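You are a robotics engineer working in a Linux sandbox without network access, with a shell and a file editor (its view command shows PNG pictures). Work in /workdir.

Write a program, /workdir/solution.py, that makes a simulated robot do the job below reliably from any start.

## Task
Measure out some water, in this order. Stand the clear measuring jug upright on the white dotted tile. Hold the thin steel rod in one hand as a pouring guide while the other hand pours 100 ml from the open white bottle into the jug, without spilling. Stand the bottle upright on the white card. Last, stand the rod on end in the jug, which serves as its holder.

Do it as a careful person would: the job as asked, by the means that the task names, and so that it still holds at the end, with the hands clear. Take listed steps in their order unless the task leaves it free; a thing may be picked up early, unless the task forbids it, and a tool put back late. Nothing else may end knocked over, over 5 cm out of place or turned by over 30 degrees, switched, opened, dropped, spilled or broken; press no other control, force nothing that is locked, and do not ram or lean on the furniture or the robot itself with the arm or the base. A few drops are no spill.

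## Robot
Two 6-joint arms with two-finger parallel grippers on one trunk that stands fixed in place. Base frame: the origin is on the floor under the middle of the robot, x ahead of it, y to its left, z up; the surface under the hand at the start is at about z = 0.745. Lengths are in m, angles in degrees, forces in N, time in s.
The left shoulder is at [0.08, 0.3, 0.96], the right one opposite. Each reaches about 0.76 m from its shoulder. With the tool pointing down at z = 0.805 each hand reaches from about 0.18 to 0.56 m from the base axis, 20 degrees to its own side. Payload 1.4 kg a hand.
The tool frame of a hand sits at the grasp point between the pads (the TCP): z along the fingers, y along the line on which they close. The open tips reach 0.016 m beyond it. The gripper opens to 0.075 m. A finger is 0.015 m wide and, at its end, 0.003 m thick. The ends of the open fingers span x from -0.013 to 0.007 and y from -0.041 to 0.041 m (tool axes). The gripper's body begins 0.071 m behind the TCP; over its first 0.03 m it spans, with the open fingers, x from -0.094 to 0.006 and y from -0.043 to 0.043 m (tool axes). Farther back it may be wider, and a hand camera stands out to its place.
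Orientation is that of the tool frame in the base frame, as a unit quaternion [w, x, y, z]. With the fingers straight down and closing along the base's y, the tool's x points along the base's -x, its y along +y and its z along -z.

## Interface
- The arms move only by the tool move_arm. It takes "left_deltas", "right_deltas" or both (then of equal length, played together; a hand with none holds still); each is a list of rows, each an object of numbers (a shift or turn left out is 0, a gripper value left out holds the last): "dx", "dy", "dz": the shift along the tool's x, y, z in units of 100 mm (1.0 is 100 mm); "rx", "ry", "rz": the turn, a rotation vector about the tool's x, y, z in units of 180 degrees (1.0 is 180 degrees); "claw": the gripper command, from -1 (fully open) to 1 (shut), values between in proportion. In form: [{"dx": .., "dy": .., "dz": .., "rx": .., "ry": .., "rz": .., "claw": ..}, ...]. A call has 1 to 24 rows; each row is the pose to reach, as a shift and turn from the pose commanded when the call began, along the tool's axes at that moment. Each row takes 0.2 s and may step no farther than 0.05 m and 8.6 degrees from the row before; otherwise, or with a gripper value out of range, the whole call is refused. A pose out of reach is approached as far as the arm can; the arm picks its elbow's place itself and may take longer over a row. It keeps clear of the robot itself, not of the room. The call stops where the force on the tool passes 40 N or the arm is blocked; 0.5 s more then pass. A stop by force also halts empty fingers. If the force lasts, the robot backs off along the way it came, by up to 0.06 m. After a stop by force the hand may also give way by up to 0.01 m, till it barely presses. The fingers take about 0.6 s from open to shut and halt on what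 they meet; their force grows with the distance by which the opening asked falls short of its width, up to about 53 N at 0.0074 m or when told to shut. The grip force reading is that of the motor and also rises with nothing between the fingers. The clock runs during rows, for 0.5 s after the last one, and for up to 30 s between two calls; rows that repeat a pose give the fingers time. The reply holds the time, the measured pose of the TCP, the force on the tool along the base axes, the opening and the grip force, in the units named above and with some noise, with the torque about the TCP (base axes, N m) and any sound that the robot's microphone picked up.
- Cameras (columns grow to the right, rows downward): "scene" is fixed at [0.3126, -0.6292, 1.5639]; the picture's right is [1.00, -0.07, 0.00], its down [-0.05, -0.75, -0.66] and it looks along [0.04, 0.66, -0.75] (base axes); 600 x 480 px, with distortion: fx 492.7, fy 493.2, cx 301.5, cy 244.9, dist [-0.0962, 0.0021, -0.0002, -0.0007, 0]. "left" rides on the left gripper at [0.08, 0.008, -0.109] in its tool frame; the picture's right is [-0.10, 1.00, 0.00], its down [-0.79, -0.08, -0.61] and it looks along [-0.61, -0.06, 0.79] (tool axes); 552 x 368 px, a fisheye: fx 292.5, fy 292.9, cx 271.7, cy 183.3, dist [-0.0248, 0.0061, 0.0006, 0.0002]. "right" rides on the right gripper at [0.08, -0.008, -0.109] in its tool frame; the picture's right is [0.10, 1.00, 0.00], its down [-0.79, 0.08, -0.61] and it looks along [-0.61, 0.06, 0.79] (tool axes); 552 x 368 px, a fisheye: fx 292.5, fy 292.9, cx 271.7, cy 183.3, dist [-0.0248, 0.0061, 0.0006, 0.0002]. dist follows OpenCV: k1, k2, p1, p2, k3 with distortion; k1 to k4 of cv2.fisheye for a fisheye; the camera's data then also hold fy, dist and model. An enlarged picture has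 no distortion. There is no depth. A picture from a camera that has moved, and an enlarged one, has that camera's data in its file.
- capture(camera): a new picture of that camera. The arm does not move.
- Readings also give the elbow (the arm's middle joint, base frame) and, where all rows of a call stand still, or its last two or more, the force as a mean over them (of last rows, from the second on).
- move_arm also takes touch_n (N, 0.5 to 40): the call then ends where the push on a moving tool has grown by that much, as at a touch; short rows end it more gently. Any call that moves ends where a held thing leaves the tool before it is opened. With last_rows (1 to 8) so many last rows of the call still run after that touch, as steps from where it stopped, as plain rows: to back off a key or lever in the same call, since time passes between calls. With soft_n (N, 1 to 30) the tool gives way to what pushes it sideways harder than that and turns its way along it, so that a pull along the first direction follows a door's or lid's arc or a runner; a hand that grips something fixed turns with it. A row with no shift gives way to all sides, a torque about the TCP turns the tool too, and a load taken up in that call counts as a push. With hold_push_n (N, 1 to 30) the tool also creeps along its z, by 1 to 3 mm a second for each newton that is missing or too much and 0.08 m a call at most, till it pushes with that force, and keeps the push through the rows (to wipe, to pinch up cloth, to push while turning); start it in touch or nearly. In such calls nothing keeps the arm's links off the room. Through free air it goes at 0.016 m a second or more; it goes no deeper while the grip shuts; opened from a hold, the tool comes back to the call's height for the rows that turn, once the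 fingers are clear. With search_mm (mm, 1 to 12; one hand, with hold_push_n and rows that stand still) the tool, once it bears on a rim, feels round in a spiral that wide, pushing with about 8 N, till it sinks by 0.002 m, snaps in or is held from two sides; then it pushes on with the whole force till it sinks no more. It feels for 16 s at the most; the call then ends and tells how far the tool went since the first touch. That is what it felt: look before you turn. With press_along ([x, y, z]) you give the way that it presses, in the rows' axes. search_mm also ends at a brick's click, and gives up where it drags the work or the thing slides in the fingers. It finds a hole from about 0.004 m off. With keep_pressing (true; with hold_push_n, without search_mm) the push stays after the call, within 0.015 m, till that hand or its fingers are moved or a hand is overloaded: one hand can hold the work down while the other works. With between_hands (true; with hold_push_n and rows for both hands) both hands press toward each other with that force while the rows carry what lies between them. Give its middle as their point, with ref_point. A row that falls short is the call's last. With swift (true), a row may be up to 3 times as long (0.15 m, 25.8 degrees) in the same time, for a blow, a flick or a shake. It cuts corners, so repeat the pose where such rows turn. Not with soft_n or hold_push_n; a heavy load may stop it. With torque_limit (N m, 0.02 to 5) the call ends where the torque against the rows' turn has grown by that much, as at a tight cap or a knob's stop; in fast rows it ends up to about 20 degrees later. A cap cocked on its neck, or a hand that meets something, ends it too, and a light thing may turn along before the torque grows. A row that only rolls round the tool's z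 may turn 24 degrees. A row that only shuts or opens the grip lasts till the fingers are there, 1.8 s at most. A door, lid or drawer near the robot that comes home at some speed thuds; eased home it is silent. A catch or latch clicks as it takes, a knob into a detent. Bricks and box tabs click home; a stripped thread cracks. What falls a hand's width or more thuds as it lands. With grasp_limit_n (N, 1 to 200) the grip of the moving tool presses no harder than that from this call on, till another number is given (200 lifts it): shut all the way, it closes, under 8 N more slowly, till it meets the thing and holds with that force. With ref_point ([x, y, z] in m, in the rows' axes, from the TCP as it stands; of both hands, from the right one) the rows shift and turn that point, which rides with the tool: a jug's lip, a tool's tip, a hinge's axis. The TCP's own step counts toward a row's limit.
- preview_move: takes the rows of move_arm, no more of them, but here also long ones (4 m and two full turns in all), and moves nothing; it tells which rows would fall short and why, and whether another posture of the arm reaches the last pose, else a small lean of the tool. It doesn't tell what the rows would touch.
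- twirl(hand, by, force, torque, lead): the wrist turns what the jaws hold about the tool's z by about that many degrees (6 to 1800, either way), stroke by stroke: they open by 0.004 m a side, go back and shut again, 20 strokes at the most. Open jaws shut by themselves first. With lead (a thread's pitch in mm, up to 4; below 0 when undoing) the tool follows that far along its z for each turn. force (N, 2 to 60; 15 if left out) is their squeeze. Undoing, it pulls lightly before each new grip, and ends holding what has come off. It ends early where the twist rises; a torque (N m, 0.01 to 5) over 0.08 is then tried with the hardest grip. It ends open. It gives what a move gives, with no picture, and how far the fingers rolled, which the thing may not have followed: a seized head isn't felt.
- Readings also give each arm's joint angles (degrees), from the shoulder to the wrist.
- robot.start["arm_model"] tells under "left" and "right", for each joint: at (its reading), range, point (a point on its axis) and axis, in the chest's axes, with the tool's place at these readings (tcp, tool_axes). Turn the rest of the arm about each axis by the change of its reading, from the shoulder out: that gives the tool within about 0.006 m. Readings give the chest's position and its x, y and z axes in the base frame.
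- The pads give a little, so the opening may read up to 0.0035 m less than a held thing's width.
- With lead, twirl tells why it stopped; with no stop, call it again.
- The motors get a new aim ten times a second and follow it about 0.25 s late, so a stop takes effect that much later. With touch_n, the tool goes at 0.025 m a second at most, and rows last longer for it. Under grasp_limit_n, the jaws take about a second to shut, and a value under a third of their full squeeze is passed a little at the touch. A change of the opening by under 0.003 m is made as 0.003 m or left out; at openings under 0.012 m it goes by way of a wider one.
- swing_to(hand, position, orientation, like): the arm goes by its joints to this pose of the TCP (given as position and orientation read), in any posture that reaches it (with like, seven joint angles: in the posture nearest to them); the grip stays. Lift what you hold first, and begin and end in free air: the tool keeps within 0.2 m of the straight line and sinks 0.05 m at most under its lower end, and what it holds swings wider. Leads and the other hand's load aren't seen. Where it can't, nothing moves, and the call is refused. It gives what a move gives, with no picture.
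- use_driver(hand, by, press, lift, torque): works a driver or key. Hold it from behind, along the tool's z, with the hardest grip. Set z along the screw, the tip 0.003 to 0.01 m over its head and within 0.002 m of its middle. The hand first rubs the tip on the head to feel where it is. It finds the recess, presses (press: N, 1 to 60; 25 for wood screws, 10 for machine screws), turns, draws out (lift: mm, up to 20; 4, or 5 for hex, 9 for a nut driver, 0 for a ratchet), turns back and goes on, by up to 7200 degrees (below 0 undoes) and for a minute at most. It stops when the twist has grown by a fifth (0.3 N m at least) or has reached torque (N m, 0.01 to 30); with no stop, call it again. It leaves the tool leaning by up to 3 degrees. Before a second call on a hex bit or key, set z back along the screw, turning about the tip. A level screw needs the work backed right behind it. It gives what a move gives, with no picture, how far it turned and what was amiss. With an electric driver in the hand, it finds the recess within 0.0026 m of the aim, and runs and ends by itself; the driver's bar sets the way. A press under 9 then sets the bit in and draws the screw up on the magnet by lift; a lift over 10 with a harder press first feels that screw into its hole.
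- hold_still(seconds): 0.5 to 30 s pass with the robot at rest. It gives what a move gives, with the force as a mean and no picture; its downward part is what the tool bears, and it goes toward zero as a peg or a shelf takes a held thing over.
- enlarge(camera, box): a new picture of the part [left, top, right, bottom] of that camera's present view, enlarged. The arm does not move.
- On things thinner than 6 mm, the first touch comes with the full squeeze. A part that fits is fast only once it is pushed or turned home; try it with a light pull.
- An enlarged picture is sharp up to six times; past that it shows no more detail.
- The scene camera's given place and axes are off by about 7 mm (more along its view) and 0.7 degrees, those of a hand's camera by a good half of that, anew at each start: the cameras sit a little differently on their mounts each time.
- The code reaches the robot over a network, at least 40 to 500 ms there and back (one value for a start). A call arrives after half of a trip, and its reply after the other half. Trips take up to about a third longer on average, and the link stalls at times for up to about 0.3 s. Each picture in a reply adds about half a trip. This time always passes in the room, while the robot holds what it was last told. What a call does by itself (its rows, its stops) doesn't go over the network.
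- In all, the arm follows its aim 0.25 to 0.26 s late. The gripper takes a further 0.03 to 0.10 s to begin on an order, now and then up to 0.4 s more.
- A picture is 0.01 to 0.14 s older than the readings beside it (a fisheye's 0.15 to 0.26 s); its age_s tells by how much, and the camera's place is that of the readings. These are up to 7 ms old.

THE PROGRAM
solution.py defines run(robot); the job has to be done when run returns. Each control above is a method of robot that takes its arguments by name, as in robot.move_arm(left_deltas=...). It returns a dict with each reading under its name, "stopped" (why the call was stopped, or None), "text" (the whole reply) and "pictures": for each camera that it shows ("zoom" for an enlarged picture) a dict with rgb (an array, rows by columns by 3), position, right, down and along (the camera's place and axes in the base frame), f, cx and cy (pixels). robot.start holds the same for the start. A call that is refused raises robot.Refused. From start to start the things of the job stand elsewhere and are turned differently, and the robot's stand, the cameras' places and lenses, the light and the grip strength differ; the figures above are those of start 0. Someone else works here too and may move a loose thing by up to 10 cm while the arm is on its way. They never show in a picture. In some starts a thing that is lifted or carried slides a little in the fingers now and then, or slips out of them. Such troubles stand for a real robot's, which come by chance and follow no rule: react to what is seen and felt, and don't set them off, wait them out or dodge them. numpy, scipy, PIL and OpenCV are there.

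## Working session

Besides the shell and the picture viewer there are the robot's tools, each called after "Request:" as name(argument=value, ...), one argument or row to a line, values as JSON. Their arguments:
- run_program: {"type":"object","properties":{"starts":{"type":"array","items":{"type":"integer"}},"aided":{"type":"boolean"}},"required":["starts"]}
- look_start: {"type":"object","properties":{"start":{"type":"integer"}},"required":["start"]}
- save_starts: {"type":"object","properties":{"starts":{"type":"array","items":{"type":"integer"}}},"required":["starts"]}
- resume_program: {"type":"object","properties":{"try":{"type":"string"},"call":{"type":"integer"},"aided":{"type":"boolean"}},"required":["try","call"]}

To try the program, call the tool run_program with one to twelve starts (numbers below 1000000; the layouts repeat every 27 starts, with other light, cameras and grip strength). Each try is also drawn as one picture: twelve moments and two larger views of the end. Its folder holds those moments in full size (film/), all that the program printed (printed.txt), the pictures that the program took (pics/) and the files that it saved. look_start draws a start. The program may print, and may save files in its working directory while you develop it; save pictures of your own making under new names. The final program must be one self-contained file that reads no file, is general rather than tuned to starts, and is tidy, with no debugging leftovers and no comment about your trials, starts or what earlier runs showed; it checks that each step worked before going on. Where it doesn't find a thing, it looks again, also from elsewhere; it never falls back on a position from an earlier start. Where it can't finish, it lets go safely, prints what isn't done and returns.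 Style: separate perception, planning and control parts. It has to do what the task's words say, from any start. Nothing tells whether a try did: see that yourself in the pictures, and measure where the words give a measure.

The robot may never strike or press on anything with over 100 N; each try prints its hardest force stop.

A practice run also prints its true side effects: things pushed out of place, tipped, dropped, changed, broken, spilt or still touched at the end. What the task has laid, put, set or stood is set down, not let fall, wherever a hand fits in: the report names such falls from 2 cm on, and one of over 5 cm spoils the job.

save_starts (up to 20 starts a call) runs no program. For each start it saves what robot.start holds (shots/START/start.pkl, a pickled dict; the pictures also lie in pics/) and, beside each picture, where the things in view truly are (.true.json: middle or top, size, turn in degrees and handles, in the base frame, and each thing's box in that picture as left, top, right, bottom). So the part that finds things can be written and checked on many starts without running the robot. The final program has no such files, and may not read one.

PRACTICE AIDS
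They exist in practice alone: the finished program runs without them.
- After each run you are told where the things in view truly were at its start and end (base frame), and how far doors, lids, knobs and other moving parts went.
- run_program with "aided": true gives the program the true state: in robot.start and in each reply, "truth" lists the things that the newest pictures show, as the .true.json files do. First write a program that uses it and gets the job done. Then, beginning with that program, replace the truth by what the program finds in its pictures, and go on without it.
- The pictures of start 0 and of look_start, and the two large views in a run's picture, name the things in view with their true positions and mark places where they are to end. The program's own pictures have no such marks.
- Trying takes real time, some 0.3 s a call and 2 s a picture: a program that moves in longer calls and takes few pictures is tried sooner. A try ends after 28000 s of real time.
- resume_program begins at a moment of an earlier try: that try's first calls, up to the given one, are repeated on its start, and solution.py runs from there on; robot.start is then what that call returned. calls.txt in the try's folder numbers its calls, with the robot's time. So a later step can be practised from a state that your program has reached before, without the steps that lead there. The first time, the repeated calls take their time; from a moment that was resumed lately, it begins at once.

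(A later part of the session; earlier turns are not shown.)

```bash
cd /workdir; cat src/40_planning.py
```

```text
# ======================================================================================
# Planning: free space
# ======================================================================================

# The arm as balls (x, y, z, radius) in the frames of its links.
LINK_BALLS = {1: [(0, 0, z, 0.038) for z in (0.1, 0.16, 0.22)],
              2: [(0, 0, 0, 0.05), (0.04, 0, 0.05, 0.045)] + [(x, 0, 0.06, 0.036) for x in (0.09, 0.14, 0.19, 0.245)],
              3: [(0.04, 0, 0.03, 0.035), (0.074, 0, 0.065, 0.04)]}
PALM_BALLS = ([(-0.044, 0, z, 0.032) for z in (-0.166, -0.135, -0.105)]
              + [(0.09, 0, -0.122, 0.023), (0.055, 0, -0.122, 0.01), (0.02, 0, -0.122, 0.01)]
              + [(x, y, -0.08, 0.019) for x in (-0.011, -0.044, -0.077) for y in (-0.027, 0, 0.027)])
FINGER_BALLS = [(0, 0.002, 0.01, 0.007), (-0.003, 0.004, -0.002, 0.009), (-0.006, 0.006, -0.016, 0.012),
                (-0.006, 0.011, -0.036, 0.014), (-0.027, 0.008, -0.03, 0.014), (-0.006, 0.014, -0.055, 0.016),
                (-0.035, 0.014, -0.052, 0.016), (-0.06, 0.016, -0.052, 0.013), (-0.085, 0.018, -0.053, 0.011)]


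def hand_balls(gap):
    return np.array(PALM_BALLS + [(x, side * (gap / 2 + y), z, r) for side in (-1, 1) for x, y, z, r in FINGER_BALLS])


def arm_balls(frames, hand):
    """Centres (..., n, 3) and radii of the balls that stand for the arm and for the hand with its load."""
    centres, radii = [], []
    for link, balls in [*LINK_BALLS.items(), (5, hand)]:
        balls, frame = np.array(balls, float), frames[..., link, :, :]
        centres.append(balls[:, :3] @ np.swapaxes(frame[..., :3, :3], -1, -2) + frame[..., None, :3, 3])
        radii.append(balls[:, 3])
    return np.concatenate(centres, -2), np.concatenate(radii)


def block(low, high):
    """An obstacle is a function that gives the distance of points from it."""
    middle, half = (np.array(high) + low) / 2, (np.array(high) - low) / 2

    def distance(points):
        out = np.abs(points - middle) - half
        return norm(np.maximum(out, 0)) + np.minimum(out.max(-1), 0)
    return distance


def post(place, radius, top):
    def distance(points):
        out = np.stack([norm(points[..., :2] - place[:2]) - radius, points[..., 2] - top], -1)
        return norm(np.maximum(out, 0)) + np.minimum(out.max(-1), 0)
    return distance


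def cluster(balls):
    centres, radii = balls[:, :3], balls[:, 3]

    def distance(points):
        square = (points ** 2).sum(-1)[..., None] - 2 * points @ centres.T + (centres ** 2).sum(-1)
        return (np.sqrt(np.maximum(square, 0)) - radii).min(-1)
    return distance


def shell(pose, outline):
    """A thin wall that comes from turning an outline of (radius, height) points about the z axis."""
    back, starts, steps = inverse(pose), outline[:-1], np.diff(outline, axis=0)

    def distance(points):
        local = apply(back, points)
        off = np.stack([norm(local[..., :2]), local[..., 2]], -1)[..., None, :] - starts
        share = np.clip((off * steps).sum(-1) / (steps ** 2).sum(-1), 0, 1)
        return norm(off - share[..., None] * steps).min(-1)
    return distance


def widened(obstacle, margin):
    return lambda points: obstacle(points) - margin


def bench_top(points):
    return points[..., 2] - BENCH


def brink(bench_edge):
    """Keeps a load over the bench. It bears only on the last of an arm's balls, which belongs to the load."""
    def distance(points):
        out = np.full(points.shape[:-1], np.inf)
        out[..., -1] = points[..., -1, 0] - bench_edge - 0.04
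        return out
    return distance


def furniture(bench_edge):
    """The robot's stand and mast, and the wall and the wall cupboard behind the bench's front edge."""
    return [block([-0.08, -0.44, 0], [0.175, 0.44, 0.86]), post(np.array([-0.047, 0]), 0.035, 2.0),
            block([bench_edge + 0.44, -2, 0], [2, 2, 2]), block([bench_edge + 0.2, -0.08, 1.145], [2, 2, 2])]


def obstacles(scene, without=()):
    out = [bench_top, *furniture(scene.bench_edge)]
    for name, pose in scene.poses.items():
        if name in without:
            continue
        if name == "jug":
            out += [shell(pose, JUG_OUTLINE), cluster(placed(pose, JUG_FITTINGS))]
        elif name == "bottle":
            out.append(widened(cluster(placed(pose, BOTTLE_BALLS)), 0.005))
        elif name == "rod":
            out.append(cluster(placed(pose, ROD_BALLS)))
        elif name in ("tile", "cap"):
            out.append(post(pose[:3, 3], 0.07 if name == "tile" else CAP_RADIUS, TILE_TOP))
    return out


def connect(start, goal, stops, free):
    """A way to the goal through some of the stops, along which each leg is free; or None."""
    trees = [[start]], [[goal]]  # the ways found so far from either end
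    for stop in stops:
        ways = []
        for tree in trees:
            near = sorted(tree[1:], key=lambda way: np.abs(way[-1] - stop).sum())[:2]
            ways.append(next(([*way, stop] for way in [tree[0], *near] if free(way[-1], stop)), None))
            tree += filter(None, ways[-1:])
        if all(ways):
            return ways[0][1:] + ways[1][-2::-1]
    return None


def in_sight(eyes, targets, blockers):
    """For each eye and target, whether nothing lies between them."""
    share = np.linspace(0.04, 0.9, 24)[:, None]
    points = eyes[:, None, None] * share + np.asarray(targets)[:, None] * (1 - share)
    return np.min([blocker(points).min(-1) for blocker in blockers], 0) > 0.002


class Space:
    """What one arm, with a given hand and load, may do among obstacles."""

    def __init__(self, model, hand, obstacles):
        self.model, self.hand, self.obstacles = model, hand, obstacles

    def distances(self, joints):
        """Distance from each obstacle, along the last axis; negative where the posture is out of reach."""
        joints = np.asarray(joints)
        reached = self.model.slack(joints) >= 0
        out = np.full((*joints.shape[:-1], len(self.obstacles) + 2), -1.0)
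        if reached.any():
            frames = self.model.frames(joints[reached])
            centres, radii = arm_balls(frames, self.hand)
            # The base joint would have to race if the wrist came close to its axis.
            off_axis = (frames[:, 4, :3, 3] - frames[:, 0, :3, 3])[:, None] @ frames[:, 0, :3, :1]
            out[reached] = np.stack([off_axis.ravel() - 0.07, self.from_own_arm(frames, centres[:, -len(self.hand):])]
                                    + [(obstacle(centres) - radii).min(-1) for obstacle in self.obstacles], -1)
        return out

    def clearance(self, joints):
        return self.distances(joints).min(-1)

    def from_own_arm(self, frames, centres):
        """Room between the hand's balls and the arm's foot and upper link."""
        upper = (centres - frames[:, 1, None, :3, 3]) @ frames[:, 1, :3, :3]
        upper[..., 2] -= np.clip(upper[..., 2], 0, 0.22)
        shoulder = post(self.model.base[:3, 3], 0.06, 1.0)
        return (np.minimum(norm(upper) - 0.052, shoulder(centres)) - self.hand[:, 3]).min(-1)

    def rooms(self, tools):
        """How much room each obstacle and the joints' limits leave at these poses of the tool."""
        joints = self.model.solve(tools)
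        return np.concatenate([self.distances(joints), 0.2 * self.model.slack(joints)[..., None]], -1)

    def room(self, tools):
        return self.rooms(tools).min(-1)

    def room_to_approach(self, tools, distance, height=0.0):
        return np.min([self.room(backed(tools, share * distance, share * height)) for share in (0, 0.5, 1)], 0)

    def with_hand(self, gap, load=np.empty((0, 4))):
        return Space(self.model, np.vstack([hand_balls(gap), load]), self.obstacles)

    def with_obstacles(self, *more):
        return Space(self.model, self.hand, [*self.obstacles, *more])

    def as_obstacle(self, joints):
        return cluster(np.c_[arm_balls(self.model.frames(joints), self.hand)])

    def level_way(self, start, goal, detours=True, margin=0.014):
        """Poses of the tool that lead from start to goal, turning about the vertical only, or None."""
        ends = self.rooms(np.array([start, goal])) - 0.002

        def free(a, b):
            tools = line(a, b, 0.015, rad(6))
            allowed = [end + 0.1 * norm(tools[:, None, :3, 3] - at[:3, 3]) for end, at in zip(ends, (start, goal))]
            return (self.rooms(tools) >= np.minimum(margin, np.minimum(*allowed))).all()

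        if ends.min() < -0.02:
            return None
        if free(start, goal):
            return [goal]
        if not detours:
            return None
        count = 1200
        spread = RANDOM.uniform(0.2, 1, (count, 1))
        away = spread * RANDOM.normal(size=(count, 3)) * [0.1, 0.1, 0.05]
        away[:, 2] = np.abs(away[:, 2])
        stops = shift(away) @ blend(start, goal, RANDOM.uniform(0, 1, count))
        stops[:, :3, :3] = (turn(Z, spread[:, 0] * RANDOM.normal(0, 0.5, count)) @ stops)[:, :3, :3]
        stops = stops[self.room(stops) >= margin + 0.002]
        detour = sum(norm(stops[:, :3, 3] - end[:3, 3]) for end in (start, goal)) + stops[:, 2, 3]
        return connect(start, goal, stops[np.argsort(detour)][:250], free)

    def route(self, start, goal, margin=0.025):
        """Joint postures that lead from start to goal, or None."""
        start = np.clip(start, JOINT_LOW + self.model.zeros + 1e-6, JOINT_HIGH + self.model.zeros - 1e-6)
        ends = self.distances([start, goal]) - 0.002

        def free(a, b):
            joints = np.linspace(a, b, int(np.abs(b - a).max() / 0.04) + 2)
            allowed = [end + 0.04 * np.abs(joints - at).max(1, keepdims=True) for end, at in zip(ends, (start, goal))]
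            return (self.distances(joints) >= np.minimum(margin, np.minimum(*allowed))).all()

        if free(start, goal):
            return [goal]
        spread, share = RANDOM.uniform(0.25, 0.95, (800, 1)) ** 2, RANDOM.beta(0.5, 0.5, (800, 1))
        stops = start + (goal - start) * share + spread * RANDOM.normal(size=(800, 6))
        stops = stops[self.clearance(stops) >= margin]
        stops = stops[np.argsort(norm(stops - start) + norm(stops - goal))]
        return connect(start, goal, stops, free)

    def viewpoints(self, target, radius, distances, elevations, margin=0.03):
        """Postures from which a ball round the target shows whole, beyond the fingertips."""
        count = 6000
        distance, elevation = RANDOM.uniform(*distances, count), RANDOM.uniform(*elevations, count)
        azimuth, spin = RANDOM.uniform(-math.pi, math.pi, (2, count))
        spare = np.maximum(rad(14) - radius / distance, 0)
        across, down = RANDOM.uniform(-0.4, 0.4, count), rad(-22) + spare * RANDOM.uniform(-1, 1, count)
        cameras = (tool_pose(target, azimuth, elevation, spin) @ shift(np.outer(-distance, UP))
                   @ turn(Y, -across) @ turn(X, down))
        joints = self.model.solve(cameras @ inverse(self.model.mount))
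        return joints[self.clearance(joints) >= margin]


def varied(postures, start, count):
    """Postures as unlike each other as may be, in an order that makes for short ways."""
    if not len(postures):
        return []
    chosen = [postures[norm(postures - start).argmin()]]
    weights = np.array([1, 1.5, 1.5, 1.2, 1.2, 0.6])
    while len(chosen) < count:
        chosen.append(postures[np.min([norm((postures - c) * weights) for c in chosen], 0).argmax()])
    tour = [start]
    while chosen:
        tour.append(chosen.pop(int(np.argmin([np.abs(c - tour[-1]).max() for c in chosen]))))
    return tour[1:]


def arm_views(model, postures, start, target, count):
    """Postures, each near the one before, from which the target is seen closely and from different sides."""
    rays = (model.tool(postures) @ model.mount)[:, :3, 3] - target
    chosen, apart = [], np.full(len(postures), rad(45))
    for _ in range(min(count, len(postures))):
        effort = np.abs(postures - start).max(1)
        index = (4 * apart - 4 * norm(rays) - 2 * np.abs(unit(rays)[:, 2] - 0.8) - 0.4 * effort).argmax()
        apart = np.minimum(apart, np.arccos(np.clip(unit(rays) @ unit(rays[index]), -1, 1)))
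        start = postures[index]
        chosen.append(start)
    return chosen
```

```bash
cd /workdir; cat src/44_moves.py; cat src/25_things.py
```

```text
# ======================================================================================
# Planning: the moves of the job
# ======================================================================================

CARRY = 0.028  # things are carried this far above what they stand on
LIFT = {"jug": CARRY + TILE_TOP - BENCH, "bottle": CARRY, "rod": CARRY}
OPENING = {"jug": 0.042, "bottle": FULL_GAP, "rod": 0.03}
WIDTH = {"jug": 0.008, "bottle": 2 * BOTTLE_RADIUS, "rod": 2 * ROD_RADIUS}
# The open hand comes from, and goes back to, so far behind and above its grasp.
APPROACH = {"jug": (0.03, 0.04), "bottle": (0.06, 0), "rod": (0.06, 0)}
# The hand that guides has the rod nearly in line with its fingers; the bend lets it reach farther with the rod upright.
ROD_BEND = rad(15)
ROD_IN_LINE = shift(PAD_DEPTH * UP) @ turn(Y, math.pi + ROD_BEND) @ shift(-ROD_PINCH * UP)
ROD_ENTRY = 0.05  # the rod goes this far along its axis to come to the bottle's lip
ROD_RELEASE = 0.022  # the opening that lets go of it inside the jug
# Grasps of the bottle, the handiest first: pitch, height, roll.
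BOTTLE_GRASPS = ((25, 0.08, 0), (20, 0.085, 0), (15, 0.09, 0), (30, 0.08, 0),
                 (25, 0.085, 180), (35, 0.08, 180), (38, 0.072, 0))
POUR_TILTS = rad([0, 25, 45, 68, 83, 98])


def best_first(scores, count):
    """Indices of the best scores, as far as they are positive."""
    order = np.argsort(-scores.ravel())[:count]
    return [np.unravel_index(k, scores.shape) for k in order if scores.flat[k] > 0]


def liking(room, wish, ample=0.025):
    """Score that is positive where there is any room, and weighs more room against other wishes."""
    return np.where(room > 0.002, 1 + np.minimum(room, ample) / ample + 0.1 * wish, 0)


def loaded(space, name, in_hand):
    return space.with_hand(WIDTH[name], placed(in_hand, BALLS[name]))


def plan_jug_grasp(space, jug, target):
    """Score and pose (in the jug's frame) of the best pinch on the rim that can take the jug to the target."""
    angle, side, pitch = grid(rad(np.r_[-150:-44:15, 45:151:15]), (-1, 1), rad([22, 30, 45, 60, 75, 90]))
    # Fingers that come in flat overlap the curved wall mostly behind the TCP.
    ahead, height = np.interp(pitch, rad([22, 30, 45]), [0.012, 0.007, 0]), JUG_HEIGHT - 0.015
    grasps = (turn(Z, angle) @ shift([jug_radius(height), 0, height]) @ turn(Y, JUG_TAPER)
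              @ tool_pose(np.outer(side * ahead, [0, 1, 0]), side * math.pi / 2, pitch))
    opened, lifted = space.with_hand(OPENING["jug"]), raised(jug, LIFT["jug"]) @ grasps
    room = np.minimum(opened.room_to_approach(jug @ grasps, *APPROACH["jug"]), opened.room(lifted))
    last_resort = (pitch < rad(25)) | (np.abs(angle) > rad(140))
    scores = liking(room, pitch - np.abs(np.cos(angle))) * np.where(last_resort, 0.1, 1)
    found = []
    for detours, count in ((False, len(scores)), (True, 20)):
        for index in best_first(scores, count):
            plan = plan_set_down(space, "jug", inverse(grasps[index]), lifted[index], target, detours)
            if plan:
                found.append((plan[0] + scores[index], grasps[index]))
                if detours or len(found) == 30:
                    break
        if any(score > 2.7 for score, _ in found):
            break
    return max(found, key=lambda entry: entry[0], default=None)


def resting_poses(space, name, in_hand, start, target):
    """Scores and poses of the tool, best first, for standing a held thing on the target."""
    yaws = rad(np.arange(-180, 180, 7.5))
    tools = shift(target) @ turn(Z, yaws) @ inverse(in_hand)
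    room = np.minimum(space.with_hand(OPENING[name]).room_to_approach(tools, *APPROACH[name]),
                      loaded(space, name, in_hand).room(raised(tools, CARRY)))
    # The jug's handle is to point away from where the bottle will pour.
    wish = np.minimum(3 * np.cos(yaws - rad(90)), 0.5) if name == "jug" else 0
    scores = liking(room, wish - norm(difference(tools, start)[0]), 0.02)
    return [(scores[index], tools[index]) for index in best_first(scores, 10)[::2]]


def plan_set_down(space, name, in_hand, start, target, detours=True):
    """Score, final pose of the tool and the way to above it, for standing a held thing on the target; or None."""
    carrying, choices = loaded(space, name, in_hand), resting_poses(space, name, in_hand, start, target)
    for roundabout in sorted({False, detours}):
        for score, tool in choices:
            way = carrying.level_way(start, raised(tool, CARRY), roundabout)
            if way:
                return score - 0.4 * roundabout, tool, way
    return None


def rod_pinch(rods, pitch, roll, along=ROD_PINCH):
    """Tool that pinches the rod, pitched towards its foot, with the fingers closing level."""
    azimuth = np.arctan2(-rods[..., 1, 2], -rods[..., 0, 2])
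    return backed(tool_pose(rods[..., :3, 3] + along * rods[..., :3, 2], azimuth, pitch, roll), PAD_DEPTH)


def rod_raising(rods, pitch, roll, count):
    """Poses of the tool that swing a loosely pinched rod into line with the fingers.

    The rod's foot stays on the bench while its other end is lifted and the hand then tips over.
    """
    rise, slope = rad(42) + ROD_BEND * np.array([roll == 0, roll != 0])
    stage = np.linspace(0, 2, count)
    rises = np.interp(stage, [0, 1, 2], [0, rad(42), rise])
    pitches = np.interp(stage, [0, 1, 2], [pitch, math.pi / 2, slope])
    lifted = rods[..., None, :, :] @ shift([ROD_FOOT, 0, 0]) @ turn(Y, -rises) @ shift([-ROD_FOOT, 0, 0])
    return rod_pinch(lifted, pitches, roll)


def room_to_pinch(space, tools):
    """The room for pinching the lying rod, for which the fingertips go down to the bench."""
    above = space.with_hand(OPENING["rod"]).room_to_approach(raised(tools, 0.014), *APPROACH["rod"])
    return np.minimum(above, 0.2 * space.model.slack(space.model.solve(tools)))


def room_to_raise(space, rods, pitch, roll):
    tools = rod_raising(rods, pitch, roll, 7)
    after = np.concatenate([tools[..., 1:, :, :], raised(tools[..., -1:, :, :], CARRY)], -3)
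    return np.minimum(room_to_pinch(space, tools[..., 0, :, :]), space.with_hand(WIDTH["rod"]).room(after).min(-1))


ROD_GRASPS = list(zip(*grid(rad([90, 78, 102]), (0, math.pi))))


def plan_rod_raising(space, rod):
    """Poses of the tool from the pinch to the raised rod, or None if there is no room for that where it lies."""
    scores = np.array([liking(room_to_raise(space, rod, pitch, roll) - 0.003, -8 * abs(pitch - math.pi / 2), 0.008)
                       for pitch, roll in ROD_GRASPS])
    return rod_raising(rod, *ROD_GRASPS[scores.argmax()], 25) if scores.max() > 0 else None


def plan_rod_shift(space, scene):
    """Pinch on the rod, and the way to a place on the bench where there is room to raise it; or None."""
    rod = scene["rod"]
    x, y, yaw = grid(scene.bench_edge + np.arange(0.08, 0.32, 0.04), np.arange(0.05, 0.42, 0.04),
                     rad(np.arange(0, 360, 20)))
    places = lying_rod(np.c_[x, y], yaw)
    room = np.maximum(*(room_to_raise(space, places, math.pi / 2, roll) for roll in (0, math.pi)))
    ends = places[:, None] @ np.array([(0, 0, 0, 1), (0, 0, ROD_LENGTH, 1)])[:, :, None]
    room = np.where(ends[:, :, 0, 0].min(1) > scene.bench_edge + 0.05, room, 0)
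    grasps = list(zip(*grid(rad([90, 78, 102, 66, 114]), (0, math.pi), (0.07, 0.04, 0.1, ROD_PINCH))))
    rooms = np.array([room_to_pinch(space, rod_pinch(rod, *grasp)) for grasp in grasps])
    for (choice,) in best_first(liking(rooms, -np.arange(len(grasps)) / 10, 0.012), 10):
        pinch, tools = rod_pinch(rod, *grasps[choice]), rod_pinch(places, *grasps[choice])
        carrying = loaded(space, "rod", inverse(pinch) @ rod)
        spin, way = difference(tools, pinch)
        fits = np.min([room, room_to_pinch(space, tools), carrying.room(raised(tools, 0.012))], 0)
        for index in best_first(liking(fits - 0.006, -norm(spin) - 8 * norm(way), 0.004), 10):
            way = carrying.level_way(raised(pinch, CARRY), raised(tools[index], CARRY))
            if way:
                return pinch, tools[index], way
    return None


def plan_rod_rest(space, jug, in_hand):
    """Poses of the tool with the rod over the jug, and standing inside it, about to lean on the wall; or None."""
    carrying, opened = loaded(space, "rod", in_hand), space.with_hand(ROD_RELEASE)
    bearing, gap, spin = grid(rad(np.arange(0, 360, 10)), (0.01, 0.014, 0.02), rad(np.arange(0, 360, 15)))
    for margin, lean in zip(*grid((0.006, 0.003), rad([11, 15, 19, 23, 26, 29]))):
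        out = JUG_RIM - ROD_RADIUS - gap - (JUG_HEIGHT - JUG_FLOOR) * np.tan(lean)
        rods = leaning_rod(jug[:3, 3] + out[:, None] * heading(bearing), bearing, lean)
        tools = rods @ turn(Z, spin) @ inverse(in_hand)
        room = np.minimum(opened.room_to_approach(tools, *APPROACH["rod"]), carrying.room(raised(tools, CARRY)))
        for (index,) in best_first((room >= margin) * (1 + room - 2 * gap), 30):
            for more, inward in zip(*grid(rad([0, 10, 20, 30]), (0.08, 0.04, 0))):
                mouth = jug[:3, 3] + (JUG_HEIGHT + 0.012) * UP + (out[index] - inward * more) * heading(bearing[index])
                entry = leaning_rod(mouth, bearing[index], lean + more) @ turn(Z, spin[index]) @ inverse(in_hand)
                way_in = line(entry, raised(tools[index], CARRY))
                if carrying.room(entry) > 2 * margin and carrying.room(way_in).min() > margin - 0.001:
                    return entry, tools[index]
    return None


@dataclass
class Pour:
    """How the bottle is tipped over the jug."""
    mouth: np.ndarray  # the middle of the jug's mouth
    bearing: float  # the way in which the bottle points
    back: float  # how far its lip stays short of the middle

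    def bottle(self, tilt):
        """The bottle's pose at this tilt; upright, it stands off beside the jug."""
        rise = np.interp(tilt, rad([0, 40, 68]), [0.01, 0.025, 0])
        clear = (self.height + rise) * np.sin(tilt) - (BOTTLE_RADIUS - BOTTLE_LIP + 0.012)
        back = np.maximum(JUG_RIM - clear / np.maximum(np.cos(tilt), 1e-3), self.back)
        return (shift(self.mouth) @ turn(Z, self.bearing) @ shift(np.stack([-back, 0 * back, self.height + rise], -1))
                @ turn(Y, tilt) @ shift([-BOTTLE_LIP, 0, -BOTTLE_HEIGHT]))

    @property
    def height(self):
        return (BOTTLE_RADIUS - BOTTLE_LIP + 0.012 + (JUG_RIM - self.back) * math.cos(rad(68))) / math.sin(rad(68))

    @property
    def lip(self):
        return self.mouth + self.height * UP - self.back * heading(self.bearing)


def pours(space, jug, in_hand):
    """Ways of pouring, best first: score, the pour, and the bottle's pose in the hand turned about its axis to suit."""
    carrying, found = loaded(space, "bottle", in_hand), []
    across = math.atan2(*inverse(in_hand)[1::-1, 2])
    spins = rad(np.arange(-90, 91, 7.5))
    turned = in_hand @ turn(Z, across - spins + math.pi / 2)
    for bearing, back in zip(*grid(rad(np.arange(40, 171, 10)), (-0.012, 0.003, 0.018))):
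        pour = Pour(jug[:3, 3] + JUG_HEIGHT * UP, bearing, back)
        room = carrying.room(pour.bottle(POUR_TILTS)[:, None] @ inverse(turned))
        scores = liking(room.min(0), -np.abs(spins - rad(20)), 0.012)
        found += [(scores[index], pour, turned[index]) for index in best_first(scores, 2)]
    return sorted(found, key=lambda entry: -entry[0])


def dots_in_sight(model, tools, dots, blockers):
    """How many of the tile's dots the hand's camera sees from these poses of the tool."""
    cameras = tools @ model.mount
    local = (dots - cameras[:, None, :3, 3]) @ cameras[:, :3, :3]
    in_picture = (np.abs(np.arctan2(local[..., :2], local[..., 2:])) < rad([46, 32])).all(-1)
    return (in_picture & in_sight(cameras[:, :3, 3], dots, blockers)).sum(-1)


def guide_pose(pour, slant, veer, spin, below):
    """The rod just before the lip, with so much of it below, slanting so that the water falls onto it."""
    frame = shift(pour.lip + (ROD_RADIUS + 0.003) / np.cos(slant)[..., None] * heading(pour.bearing))
    return frame @ turn(Z, pour.bearing + veer) @ turn(Y, slant) @ turn(Z, spin) @ shift(np.outer(-below, UP))


def room_as_read(guiding, guides, pouring, postures):
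    """Room between the arms where their readings put them, which is what the robot goes by in keeping them apart."""
    other = [np.c_[arm_balls(frames, hand_balls(WIDTH["bottle"]))] for frames in pouring.read_frames(postures)]
    centres, radii = arm_balls(guiding.read_frames(guiding.solve(guides)), hand_balls(WIDTH["rod"]))
    return (cluster(np.vstack(other))(centres) - radii).min(-1)


def plan_guide(space, pouring, pour, bottle_in_hand, rod_in_hand, dots):
    """Score and pose of the hand that holds the rod to the bottle's lip and sees the dots under the jug."""
    slant, veer, spin, below = grid(rad([18, 26, 34, 42]), rad([-36, -18, 0, 18, 36]),
                                    rad(np.arange(0, 360, 15)), (0.084, 0.096))
    rods = guide_pose(pour, slant, veer, spin, below)
    tools = rods @ inverse(rod_in_hand)
    postures = pouring.model.solve(pour.bottle(POUR_TILTS) @ inverse(bottle_in_hand))
    others = [pouring.as_obstacle(joints) for joints in postures]
    room = loaded(space, "rod", rod_in_hand).room_to_approach(tools, ROD_ENTRY)
    good = np.flatnonzero(room > 0.002)
    if len(good):
        room[good] = np.min([room[good], space.with_hand(WIDTH["rod"]).with_obstacles(*others).room(tools[good]),
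                             room_as_read(space.model, tools[good], pouring.model, postures)], 0)
    found = []
    for index in best_first(liking(room, -8 * slant - np.abs(veer), 0.007), 40):
        blockers = [others[3], others[-1], cluster(placed(rods[index], ROD_BALLS)),
                    cluster(placed(tools[index], hand_balls(WIDTH["rod"])[len(PALM_BALLS):]))]
        seen = dots_in_sight(space.model, tools[index][None], dots, blockers)[0]
        sight = (tools[index] @ space.model.mount)[:3, 3] - dots.mean(0)
        oblique = min(norm(sight[:2]) / sight[2], 0.29)  # water displaces the dots more when they are seen from aside
        if seen >= 14:
            merit = seen / 5 + 14 * oblique - 8 * slant[index] - abs(veer[index])
            found.append((liking(room[index], merit, 0.007), tools[index]))
    return max(found, key=lambda entry: entry[0], default=None)


def guided_pours(guiding, pouring, jug, bottle_in_hand, rod_in_hand, dots):
    """Plans, best first: the pour, the bottle's pose in the hand turned to suit it, and the guiding hand's pose."""
    plans = []
    for score, pour, turned in pours(pouring, jug, bottle_in_hand)[:40]:
        guide = plan_guide(guiding, loaded(pouring, "bottle", turned), pour, turned, rod_in_hand, dots)
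        if guide:
            plans.append((score + guide[0], pour, turned, guide[1]))
        if len(plans) >= 8:
            break
    return [plan[1:] for plan in sorted(plans, key=lambda plan: -plan[0])]


def bottle_grasps(space, bottle, card):
    """Poses of the tool that grip the bottle, first those that are best for standing it on the card."""
    yaws, plans = rad(np.arange(-180, 180, 5)), []
    for rank, (pitch, height, roll) in enumerate(BOTTLE_GRASPS):
        grasp = tool_pose(height * UP, 0, rad(pitch), rad(roll))
        tools = shift(bottle[:3, 3]) @ turn(Z, yaws) @ grasp
        room = space.with_hand(FULL_GAP).room_to_approach(tools, *APPROACH["bottle"])
        joints = np.nan_to_num(space.model.solve(tools))
        scores = liking(room, -np.abs(joints[:, 4]) - 0.7 * rank, 0.015)
        if scores.max() > 0:
            tool = tools[scores.argmax()]
            rests = resting_poses(space, "bottle", inverse(grasp), tool, card)
            plans.append((scores.max() + (rests[0][0] if rests else -1), tool))
    return [tool for _, tool in sorted(plans, key=lambda plan: -plan[0])]


def bottle_holds(tilts):
    """Millilitres that the bottle can hold at these tilts."""
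    heights = np.arange(0.003, BOTTLE_HEIGHT, 0.002)
    radii = np.interp(heights, [0.126, 0.163], [BOTTLE_RADIUS - 0.001, BOTTLE_LIP - 0.001])
    level = ((BOTTLE_HEIGHT - heights) / np.tan(np.asarray(tilts))[..., None] - BOTTLE_LIP + 0.001) / radii
    level = np.clip(level, -1, 1)
    return 1e6 * 0.002 * (radii ** 2 * (np.arccos(-level) + level * np.sqrt(1 - level ** 2))).sum(-1)


def tilt_to_pour(tilt, millilitres):
    """The tilt at which a bottle that is brim-full at this tilt has lost so much.

    Past the tilt of the greatest loss per degree, that loss is kept: the bottle may have swung back in the grip.
    """
    tilts = np.linspace(rad(30), POUR_TILTS[-1], 200)
    lost = np.r_[0, np.cumsum(np.maximum.accumulate(-np.diff(bottle_holds(tilts))))]
    return float(np.interp(np.interp(tilt, tilts, lost) + millilitres, lost, tilts))


# ======================================================================================
# The things. Each has its frame at the middle of its foot, with z upward when it stands.
# ======================================================================================

BENCH, BENCH_DEPTH, NEAREST_BENCH = 0.745, 0.42, 0.18
TILE_TOP, TILE_HALF = BENCH + 0.016, 0.0495
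CARD_TOP = BENCH + 0.002
CARD_HALF = np.array([0.0635, 0.038])
CAP_RADIUS = 0.018

# The jug's x axis points to its handle.
JUG_HEIGHT, JUG_FLOOR, JUG_FOOT, JUG_RIM = 0.145, 0.003, 0.0495, 0.06
JUG_TAPER = math.atan2(JUG_RIM - JUG_FOOT, JUG_HEIGHT)
JUG_OUTLINE = np.array([(0, 0), (JUG_FOOT, 0), (JUG_RIM, JUG_HEIGHT)])
JUG_FITTINGS = np.array([(-0.06, 0, 0.136, 0.012), (0.068, 0, 0.133, 0.011), (0.082, 0, 0.133, 0.011)]
                        + [(0.094, 0, z, 0.012) for z in np.linspace(0.038, 0.128, 7)])

BOTTLE_HEIGHT, BOTTLE_RADIUS, BOTTLE_LIP = 0.188, 0.034, 0.014
BOTTLE_BALLS = np.array([(0, 0, z, 0.035) for z in np.linspace(0.035, 0.124, 5)]
                        + [(0, 0, 0.15, 0.022), (0, 0, 0.172, 0.018)]
                        + [(*point, 0.011) for point in ring([0, 0, 0.011], 0.024, 8)])

# The rod's foot is its thick end.
ROD_LENGTH, ROD_FOOT, ROD_RADIUS = 0.15, 0.009, 0.0055
ROD_PINCH, PAD_DEPTH = 0.13, 0.0095  # where along it the rod is pinched, and how far beyond the TCP
ROD_BALLS = np.array([(0, 0, z, 0.01 if z < 0.03 else 0.0065) for z in np.linspace(0.007, 0.145, 18)])


def jug_radius(height):
    return JUG_FOOT + height * math.tan(JUG_TAPER)


JUG_BALLS = np.vstack([JUG_FITTINGS, [(*point, 0.012) for z in (0.012, 0.05, 0.09, 0.133)
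                                      for point in ring([0, 0, z], jug_radius(z) - 0.01, 14)]])
HEIGHTS = {"jug": JUG_HEIGHT, "bottle": BOTTLE_HEIGHT, "rod": ROD_LENGTH}
BALLS = {"jug": JUG_BALLS, "bottle": BOTTLE_BALLS, "rod": ROD_BALLS}


def lying_rod(middle, yaw):
    """Pose of the rod on the bench, with its thin end towards the yaw."""
    pose = turn(Z, yaw) @ shift([0, 0, BENCH + 0.0074]) @ turn(Y, rad(91.6)) @ shift([0, 0, -ROD_LENGTH / 2])
    pose[..., :2, 3] += np.asarray(middle)[..., :2]
    return pose


def leaning_rod(place, bearing, lean):
    """Pose of the rod on the floor of a jug whose foot is level with this place, leaning towards the bearing."""
    tipped = shift([ROD_FOOT, 0, 0]) @ turn(Y, lean) @ shift([-ROD_FOOT, 0, 0])
    return shift(place + JUG_FLOOR * UP) @ turn(Z, bearing) @ tipped


def middle_of(name, pose):
    return apply(pose, HEIGHTS.get(name, 0) / 2 * UP)


def apart(name, pose, other):
    return norm(middle_of(name, pose) - middle_of(name, other))


def placed(pose, balls):
    return np.c_[apply(pose, balls[:, :3]), balls[:, 3]]


@dataclass
class Scene:
    """Where things were last seen."""
    bench_edge: float = NEAREST_BENCH
    poses: dict = field(default_factory=dict)

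    def __getitem__(self, name):
        return self.poses[name]

    def place(self, name):
        return self.poses[name][:3, 3]

    def dots(self):
        return self.poses["tile"] @ shift(-TILE_MIDDLE)

    def on_bench(self, points):
        """Whether the points lie well between the bench's front edge and its back."""
        return np.abs(points[..., 0] - self.bench_edge - BENCH_DEPTH / 2) < BENCH_DEPTH / 2 - 0.012

    def ground(self, points):
        """The points of the bench or the tile that lie under these."""
        over_tile = np.abs(apply(inverse(self["tile"]), points)[..., :2]).max(-1, keepdims=True) < TILE_HALF
        return np.concatenate([points[..., :2], np.where(over_tile, TILE_TOP, BENCH)], -1)

    def landing(self, name, pose):
        """Where a thing comes to rest if it falls straight down from this pose."""
        if name == "rod":
            return lying_rod(middle_of(name, pose), math.atan2(pose[1, 2], pose[0, 2]))
        return shift(self.ground(pose[:3, 3])) @ turn(Z, yaw_of(pose))
```

```bash
cd /workdir; cat src/54_cell.py; cat src/50_control.py
```

```text
# ======================================================================================
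# Control: both arms at the bench
# ======================================================================================


class Cell:
    """Moves the arms among the things, and keeps track of where these are."""

    def __init__(self, robot):
        self.link = Link(robot)
        self.link.wait(0.5)
        self.arms = [Arm(self.link, name) for name in SIDES]
        self.left, self.right = self.arms
        self.scene = Scene()
        self.taken_from = {}
        self.aloft = False

    def other(self, arm):
        return self.right if arm is self.left else self.left

    def free_arms(self):
        return [arm for arm in self.arms if not arm.held]

    def nearest(self, place):
        return max(self.free_arms(), key=lambda arm: SIDES[arm.name] * place[1])

    def body(self, arm):
        return Space(arm.model, arm.balls(), []).as_obstacle(arm.joints)

    def space(self, arm, without=(), alone=False):
        others = [] if alone else [self.body(self.other(arm))]
        return Space(arm.model, arm.balls(), obstacles(self.scene, without) + others)

    def airspace(self, arm, high=False):
        """The space for quick moves, well away from the other arm; high keeps above all that may be on the bench."""
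        layer = [block([0.15, -0.5, 0], [2, 0.55, BENCH + BOTTLE_HEIGHT + 0.005])] if high else []
        return self.space(arm, alone=True).with_obstacles(widened(self.body(self.other(arm)), 0.03), *layer)

    def route(self, arm, posture, high=False):
        """Joint postures that lead to this one, or None. What has to stay upright cannot go this way."""
        if arm.held not in (None, "rod"):
            return None
        spaces = [self.airspace(arm, high)]
        if arm.held:
            spaces.insert(0, spaces[0].with_obstacles(brink(self.scene.bench_edge)))
        routes = (space.route(arm.joints, posture, margin) for margin in (0.035, 0.02, 0.008) for space in spaces)
        return next(filter(None, routes), None)

    def go(self, arm, posture):
        route = self.route(arm, posture)
        if not route:
            raise Trouble(f"the {arm.name} arm finds no way")
        arm.travel(route)

    def park_pose(self, arm):
        side = SIDES[arm.name]
        if arm.held:  # over the middle of the bench
            return tool_pose([self.scene.bench_edge + 0.17, 0.3 * side, 0.97], -rad(20) * side, rad(35))
        return tool_pose([0.27, 0.33 * side, 1.0], -rad(20) * side, rad(78))

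    def park(self, arm):
        """Take an empty hand, or the one with the rod, out of the way."""
        if arm.held in (None, "rod"):
            self.go(arm, arm.model.solve(self.park_pose(arm)))
        if arm.jolted and not arm.held:
            arm.jolted = False
            arm.start_afresh()

    def lift_off(self):
        """Take the hands up from where they start: the left one under the cupboard, the right one over the bottle."""
        pose = self.left.pose
        pose[0, 3] = min(pose[0, 3], 0.28)
        self.left.glide(pose, self.park_pose(self.left))
        pose = self.right.pose
        pose[0, 3], pose[2, 3] = min(pose[0, 3], 0.48), 0.93
        self.right.glide(pose, tool_pose([pose[0, 3], -0.32, 1.0], 0, rad(75)), self.park_pose(self.right))
        self.aloft = True

    # ---------------------------------------------------------------- looking

    def viewpoints(self, arm, target, radius, distances, name=None, high=False, elevations=(35, 88)):
        """Postures from which the arm's camera has a clear view of a ball round the target."""
        postures = self.airspace(arm, high).viewpoints(target, radius, distances, rad(elevations))
        if len(postures):
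            eyes = (arm.model.tool(postures) @ arm.model.mount)[:, :3, 3]
            blockers = self.space(arm, [name, "tile", "jug"]).obstacles[1:]
            seen = in_sight(eyes, ring(target, 0.6 * radius, 6), blockers).sum(1)
            postures = postures[seen >= min(6, np.percentile(seen, 70))]
        return postures

    def tour(self, arm, postures, high=False):
        """Yields a wide view from each of the postures to which there is a way."""
        for posture in postures:
            route = self.route(arm, posture, high)
            if route:
                arm.travel(route)
                yield arm.look()

    def survey(self, arms, count=1):
        """Wide views of the whole bench, taken from above all that may stand on it."""
        views = []
        for arm in arms:
            self.park(arm)
            for y in np.array([0.22, 0.02, -0.15])[:2 + (len(arms) == 1)] * SIDES[arm.name]:
                target = np.array([self.scene.bench_edge + 0.22, y, BENCH])
                postures = self.viewpoints(arm, target, 0.1, (0.3, 0.5), high=True)
                views += self.tour(arm, varied(postures, arm.joints, count), high=True)
            self.park(arm)
        return views

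    def observe(self, arm, name, count=2):
        """Wide and enlarged views of a thing from different sides."""
        other = self.other(arm)
        held = other.held == name
        target = middle_of(name, other.pose @ other.in_hand if held else self.scene[name])
        radius = {"jug": 0.11, "bottle": 0.1}.get(name, 0.085)
        elevations = (0, 30) if held and name == "rod" else (35, 88)
        views = []
        for _ in range(3):
            postures = self.viewpoints(arm, target, radius, (0.22, 0.45), name, elevations=elevations)
            for wide in self.tour(arm, arm_views(arm.model, postures, arm.joints, target, count - len(views) // 2)):
                across = radius * wide.pose[:3, :2].T
                views += [wide, arm.zoom(wide, target + np.vstack([across, -across]))]
            if len(views) == 2 * count:
                break
        return views

    def sight_tile(self, arm, place, count):
        """Views of the tile from varied postures: the wide ones, and the enlarged ones with the dots' pose."""
        postures = self.viewpoints(arm, place, 0.06, (0.25, 0.42), "tile", high=True)
        views, sightings = [], []
        for wide in self.tour(arm, varied(postures, arm.joints, count), high=True):
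            views.append(wide)
            close = arm.zoom(wide, ring(place, 0.09))
            dots = find_dots(close, place)
            if dots is not None:
                sightings.append((close, dots))
        return views, sightings

    def search_tile(self, views):
        """Look closely at the white patches in these views. Returns a sighting of the tile's dots, or None."""
        for place in white_patches(views, self.scene, 3):
            arm = self.nearest(place)
            sightings = self.sight_tile(arm, place, 1)[1]
            self.park(arm)
            if sightings:
                return sightings[0]
        return None

    def calibrate(self, place):
        """Learn the arms' errors from views of the tile. Returns the wide views taken on the way."""
        views, sightings = [], []
        for arm in self.arms:
            wide, close = self.sight_tile(arm, place, 10)
            self.park(arm)
            if len(close) < 7:
                raise Trouble(f"the {arm.name} camera saw the tile too seldom")
            views, sightings = views + wide, sightings + close
        for _ in range(4):
            dots, misfits = calibrate([arm.model for arm in self.arms], sightings)
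            if misfits.max() < 2.5:
                break
            del sightings[misfits.argmax()]
        else:
            raise Trouble("the views of the tile do not agree")
        for view in views + [view for view, _ in sightings]:
            view.locate()
        self.scene.poses["tile"] = tile_from_dots(dots, [view for view, _ in sightings])
        return views

    def get_bearings(self):
        """Find the bench and the tile, calibrate the arms, and find everything else."""
        if not self.aloft:
            self.lift_off()
        self.scene.poses.clear()
        views = [arm.look() for arm in self.arms]
        # Till the arms are calibrated, the furniture is taken to be nearer than it seems.
        self.scene.bench_edge = max(NEAREST_BENCH, (find_bench_edge(views) or 0) - 0.05)
        views += self.survey(self.arms)
        sighting = self.search_tile(views) or self.search_tile(self.survey(self.arms, 2))
        if sighting is None:
            raise Trouble("the tile is not to be seen")
        views += self.calibrate(np.array([*sighting[1][:2, 3], TILE_TOP]))
        for view in views:
            view.locate()
        self.scene.bench_edge = find_bench_edge(views) or self.scene.bench_edge
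        for name in ("bottle", "card", "rod", "jug"):
            self.search(name, views)
        cap = find_cap(views, self.scene)
        if cap is not None:
            self.scene.poses["cap"] = cap

    def search(self, name, views=()):
        """Look for a thing on the whole bench, in these views and if need be in new ones."""
        rest = Scene(self.scene.bench_edge, {other: pose for other, pose in self.scene.poses.items() if other != name})
        for count in (1, 2, 3, 0):
            pose, match = find(name, views, rest) if views else (None, 0)
            if match > GOOD_MATCH[name]:
                self.scene.poses[name] = jug_turn(views, pose) if name == "jug" else pose
                return
            if count:
                views = self.survey(self.free_arms(), count)
        raise Trouble(f"the {name} is not to be seen")

    def locate(self, name, arm):
        """Find exactly where a thing is now."""
        for _ in range(4):
            before, views = self.scene[name], self.observe(arm, name, 3 if name == "jug" else 2)
            pose, match = find(name, views, self.scene) if views else (None, 0)
            if match < GOOD_MATCH[name]:
                self.search(name)
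                continue
            if name == "jug":
                pose = jug_turn(views, pose, before if name in self.taken_from else None)
            self.scene.poses[name] = pose
            if apart(name, pose, before) < 0.025:
                return
        raise Trouble(f"the {name} is not where it seemed to be")

    def locate_tile(self, arm):
        before = self.scene["tile"]
        for _ in range(3):
            for view in self.observe(arm, "tile", 1)[::-1]:
                dots = find_dots(view, before[:3, 3])
                if dots is not None:
                    self.scene.poses["tile"] = tile_from_dots(dots, [view], before)
                    return
        sighting = self.search_tile(self.survey(self.free_arms()))
        if sighting is None:
            raise Trouble("the tile is not to be seen")
        self.scene.poses["tile"] = tile_from_dots(sighting[1], [sighting[0]])

    # ---------------------------------------------------------------- handling

    def take(self, arm, name, tool):
        """Grip a thing with the tool at this pose."""
        pose, ready = self.scene[name], arm.model.solve(backed(tool, *APPROACH[name]))
        arm.grip(OPENING[name])
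        self.go(arm, ready)
        if not still_there(name, [arm.look()], self.scene):
            self.locate(name, arm)
            if apart(name, self.scene[name], pose) > 0.004:
                raise Trouble(f"the {name} is no longer where it was")
            self.go(arm, ready)
        arm.glide(blend(arm.aim, tool, 0.5))
        arm.settle(0.002, 2)
        arm.glide(tool, step=0.008)
        arm.settle()
        self.taken_from[name] = self.scene.poses.pop(name)
        arm.held, arm.in_hand = name, inverse(tool) @ pose
        arm.grip(0)
        if not arm.has(name):
            raise Trouble(f"the fingers did not close on the {name}")

    def check_hold(self, arm):
        """Make sure that the hand still has its thing, and see how that sits in the fingers. Returns the match."""
        views, helper = [], self.other(arm)
        if arm.held != "bottle":  # the hand's own camera looks along the rod and sees little of the jug
            views = self.observe(helper, arm.held)
            self.park(helper)
            if not views:
                raise Trouble(f"the {helper.name} camera gets no view of the {arm.held}")
        own = arm.look()
        if not arm.has(arm.held):
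            raise Trouble(f"the {arm.held} has left the hand")
        in_hand, match = find_in_hand(arm.held, [own, *views], own.tool, arm.in_hand)
        if match > 0.7 * GOOD_MATCH[arm.held]:
            arm.in_hand = in_hand
        return match

    def lift(self, arm):
        arm.glide(raised(arm.aim, LIFT[arm.held]), step=0.01)
        arm.settle(0.003)

    def plan_carry(self, arm, place):
        return plan_set_down(self.space(arm), arm.held, arm.in_hand, arm.aim, place)

    def carry(self, arm, place):
        """Take the held thing upright to above this place. Returns the pose that it is to have there."""
        plan = self.plan_carry(arm, place)
        if plan is None:
            raise Trouble(f"there is no way to carry the {arm.held} to its place")
        arm.haul(*plan[2])
        return plan[1] @ arm.in_hand

    def set_down(self, arm, pose, opening=None):
        """Lower the held thing to where it rests at this pose, and let go of it."""
        tool = pose @ inverse(arm.in_hand)
        arm.glide(raised(tool, 0.008), step=0.012)
        arm.settle()
        arm.glide(raised(tool, -0.002), step=0.003)
        arm.settle(0.0025, 2)
        self.let_go(arm, pose, opening)

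    def let_go(self, arm, pose, opening=None):
        """Open the hand and draw it back from its thing, which stays at this pose."""
        name = arm.held
        arm.held, arm.slipped, self.scene.poses[name] = None, False, pose
        arm.grip(opening or OPENING[name])
        away = backed(arm.aim, *APPROACH[name])
        arm.glide(away if arm.model.slack(arm.model.solve(away)) > -0.04 else raised(arm.aim, 0.02))

    def put_back(self, arm):
        """Return the held thing to where it was taken from."""
        pose = self.taken_from[arm.held]
        if arm.held != "rod":
            return self.set_down(arm, self.carry(arm, pose[:3, 3]))
        tools = plan_rod_raising(self.space(arm), pose)
        if tools is None or tilt_of(arm.in_hand) < rad(120):
            self.go(arm, arm.model.solve(raised(pose @ inverse(arm.in_hand), CARRY)))
            return self.set_down(arm, pose)
        self.go(arm, arm.model.solve(raised(tools[-1], CARRY)))
        arm.glide(tools[-1], step=0.01)
        arm.grip(0, LIGHT_GRIP)
        arm.glide(*tools[::-1], step=0.012, swing=rad(4))
        self.let_go(arm, pose)

    def recover(self):
        """After trouble: see what the hands still hold, and draw back from what they have lost."""
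        for arm in self.arms:
            if arm.held and not arm.slipped:
                arm.grip(0)
            if arm.held and not arm.has(arm.held):
                self.let_go(arm, self.scene.landing(arm.held, arm.pose @ arm.in_hand))
            arm.slipped = False
        for arm in self.free_arms():
            self.park(arm)


# ======================================================================================
# Control
# ======================================================================================

MAX_ROWS = 24
LIGHT_GRIP = 1.5  # newtons; a rod held like this swings by its own weight
JOINT_LAG = rad([0.16, 0.36, 0.34, 0.25, 0.28, 0.22])  # how far friction makes a moving joint trail


class Link:
    """The robot's calls, and its newest readings."""

    def __init__(self, robot):
        self.robot, self.readings = robot, robot.start
        self.on_stop = []

    def call(self, name, **arguments):
        try:
            reply = getattr(self.robot, name)(**arguments)
        except self.robot.Refused as refusal:
            raise Trouble(f"the robot refused {name}: {refusal}") from None
        if "left_position" in reply:
            self.readings = reply
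        fell_short = [remark for remark in reply["text"].splitlines() if "out of reach" in remark]
        reason = reply.get("stopped") or " ".join(fell_short)
        if reason:
            self.readings = self.robot.hold_still(seconds=0.5)
            for notify in self.on_stop:
                notify(reason)
            raise Trouble(f"{name}: {reason}")
        return reply

    def wait(self, seconds):
        self.call("hold_still", seconds=seconds)


class Arm:
    """Moves one arm to true poses, and takes pictures with its camera."""

    def __init__(self, link, name):
        self.link, self.name = link, name
        picture = link.call("capture", camera=name)["pictures"][name]
        self.model = ArmModel(name, inverse(self.read_pose()) @ camera_pose(picture))
        self.held, self.in_hand = None, None  # what the hand holds, and that thing's pose in the tool frame
        self.slipped = False
        self.jolted = False  # since a stop, the command is known only as well as the load's sag
        self.start_afresh()
        link.on_stop.append(self.note_stop)

    def note_stop(self, reason):
        """A stop of either arm makes the robot take the measured poses of both as its commands."""
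        self.slipped |= "left the tool" in reason and f"{self.name} hand" in reason
        self.jolted = True
        self.start_afresh()

    def start_afresh(self):
        self.command = self.read_pose()
        self.trim = np.zeros(6)  # added to the joint angles to work off what friction and load leave
        self.drift = np.zeros(6)  # the way in which each joint last moved, from -1 to 1

    def reading(self, what):
        return self.link.readings[f"{self.name}_{what}"]

    def read_pose(self):
        pose = shift(self.reading("position"))
        pose[:3, :3] = Rotation.from_quat(np.roll(self.reading("orientation"), -1)).as_matrix()
        return pose

    @property
    def gap(self):
        return self.reading("finger_gap")

    @property
    def joints(self):
        return self.model.true_joints(self.read_pose())

    @property
    def pose(self):
        return self.model.tool(self.joints)

    @property
    def wanted(self):
        """The joint angles that the present command is meant to give."""
        return self.model.true_joints(self.command) - self.trim - self.drift * JOINT_LAG

    @property
    def aim(self):
        return self.model.tool(self.wanted)

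    def has(self, name):
        """Whether the fingers are closed to the width of this thing."""
        return not self.slipped and -0.005 < self.gap - WIDTH[name] < 0.006

    def balls(self):
        load = [placed(self.in_hand, BALLS[self.held])] if self.held else []
        return np.vstack([hand_balls(self.gap), *load])

    def send(self, commands, gap=None, **options):
        """Play commanded poses, one a row."""
        for first in range(0, len(commands), MAX_ROWS):
            part = commands[first:first + MAX_ROWS]
            steps = inverse(self.command) @ part
            values = np.c_[steps[:, :3, 3] * 10, rotation_vector(steps) / math.pi]
            rows = [dict(zip(("dx", "dy", "dz", "rx", "ry", "rz"), map(float, row))) for row in values]
            if gap is not None:
                rows[0]["claw"] = float(np.clip(1 - 2 * gap / FULL_GAP, -1, 1))
            self.link.call("move_arm", **{f"{self.name}_deltas": rows}, **options)
            self.command = part[-1]

    def follow(self, postures, step, swing, trim=None):
        """Pass through closely spaced joint postures, at no more than this step and swing a row."""
        trim = self.trim if trim is None else trim
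        aims = np.vstack([self.wanted + self.trim, postures + trim])
        tools = self.model.tool(aims)
        spin, way = difference(tools[1:], tools[:-1])
        effort = np.max([norm(way) / step, norm(spin) / swing, np.abs(np.diff(aims, axis=0)).max(1) / rad(9)], 0)
        progress = np.r_[0, np.cumsum(effort + 1e-9)]
        count = math.ceil(progress[-1])
        # Half steps at both ends make for a soft start and stop, and a last row of rest for sharp pictures.
        marks = np.r_[0, (np.arange(count) + 0.5) / count, 1, 1] * progress[-1]
        aims = np.stack([np.interp(marks, progress, angles) for angles in aims.T], 1)
        drifts = [self.drift]
        for move in np.diff(aims, axis=0):
            drifts.append(np.clip(drifts[-1] + move / rad(0.12), -1, 1))
        self.send(self.model.read_tool(aims + np.array(drifts) * JOINT_LAG)[1:])
        self.trim, self.drift = trim, drifts[-1]

    def travel(self, route):
        """Go through free air by way of these joint postures."""
        corners = [self.wanted + self.trim, *route]
        postures = np.vstack([np.linspace(a, b, int(np.abs(b - a).max() / 0.02) + 2)[1:]
                              for a, b in zip(corners, corners[1:])])
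        self.follow(postures, 0.034, rad(6.2), np.zeros(6))

    def glide(self, *poses, step=0.02, swing=rad(5)):
        """Take the tool along straight lines through these true poses."""
        postures = self.model.solve(polyline([self.aim, *poses]))
        if not np.isfinite(postures).all():
            raise Trouble(f"a pose is out of the {self.name} arm's reach")
        self.follow(postures, step, swing)

    def haul(self, *poses):
        """Glide with a load, in short stages, so that it does not sag on the way."""
        for pose in polyline([self.aim, *poses], 0.07, rad(25)):
            self.glide(pose)
            self.settle(0.004, 3)

    def settle(self, tolerance=0.0012, tries=4):
        """Work off the lag that friction and load leave."""
        wanted = self.wanted
        for _ in range(tries):
            spin, way = difference(self.model.tool(wanted), self.pose)
            if norm(way) < tolerance and norm(spin) < 8 * tolerance:
                return
            self.follow(wanted[None], 0.01, rad(3), np.clip(self.trim + 0.8 * (wanted - self.joints), -0.05, 0.05))

    def relax(self):
        """Stop pushing against the joints' friction, which would make them creep."""
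        self.send(self.model.read_tool(self.wanted + self.trim)[None])
        self.drift = np.zeros(6)

    def grip(self, gap, force=200):
        self.send(np.array([self.command] * 3), gap, grasp_limit_n=force)

    def look(self):
        for _ in range(3):
            picture = self.link.call("capture", camera=self.name)["pictures"][self.name]
            view = View(picture, self.model, self.gap)
            if norm(view.read_tool[:3, 3] - self.reading("position")) < 0.001:
                break
            self.link.wait(0.5)
        return view

    def zoom(self, wide, points):
        picture = self.link.call("enlarge", camera=self.name, box=wide.box_round(points))["pictures"]["zoom"]
        return View(picture, self.model, self.gap)
```

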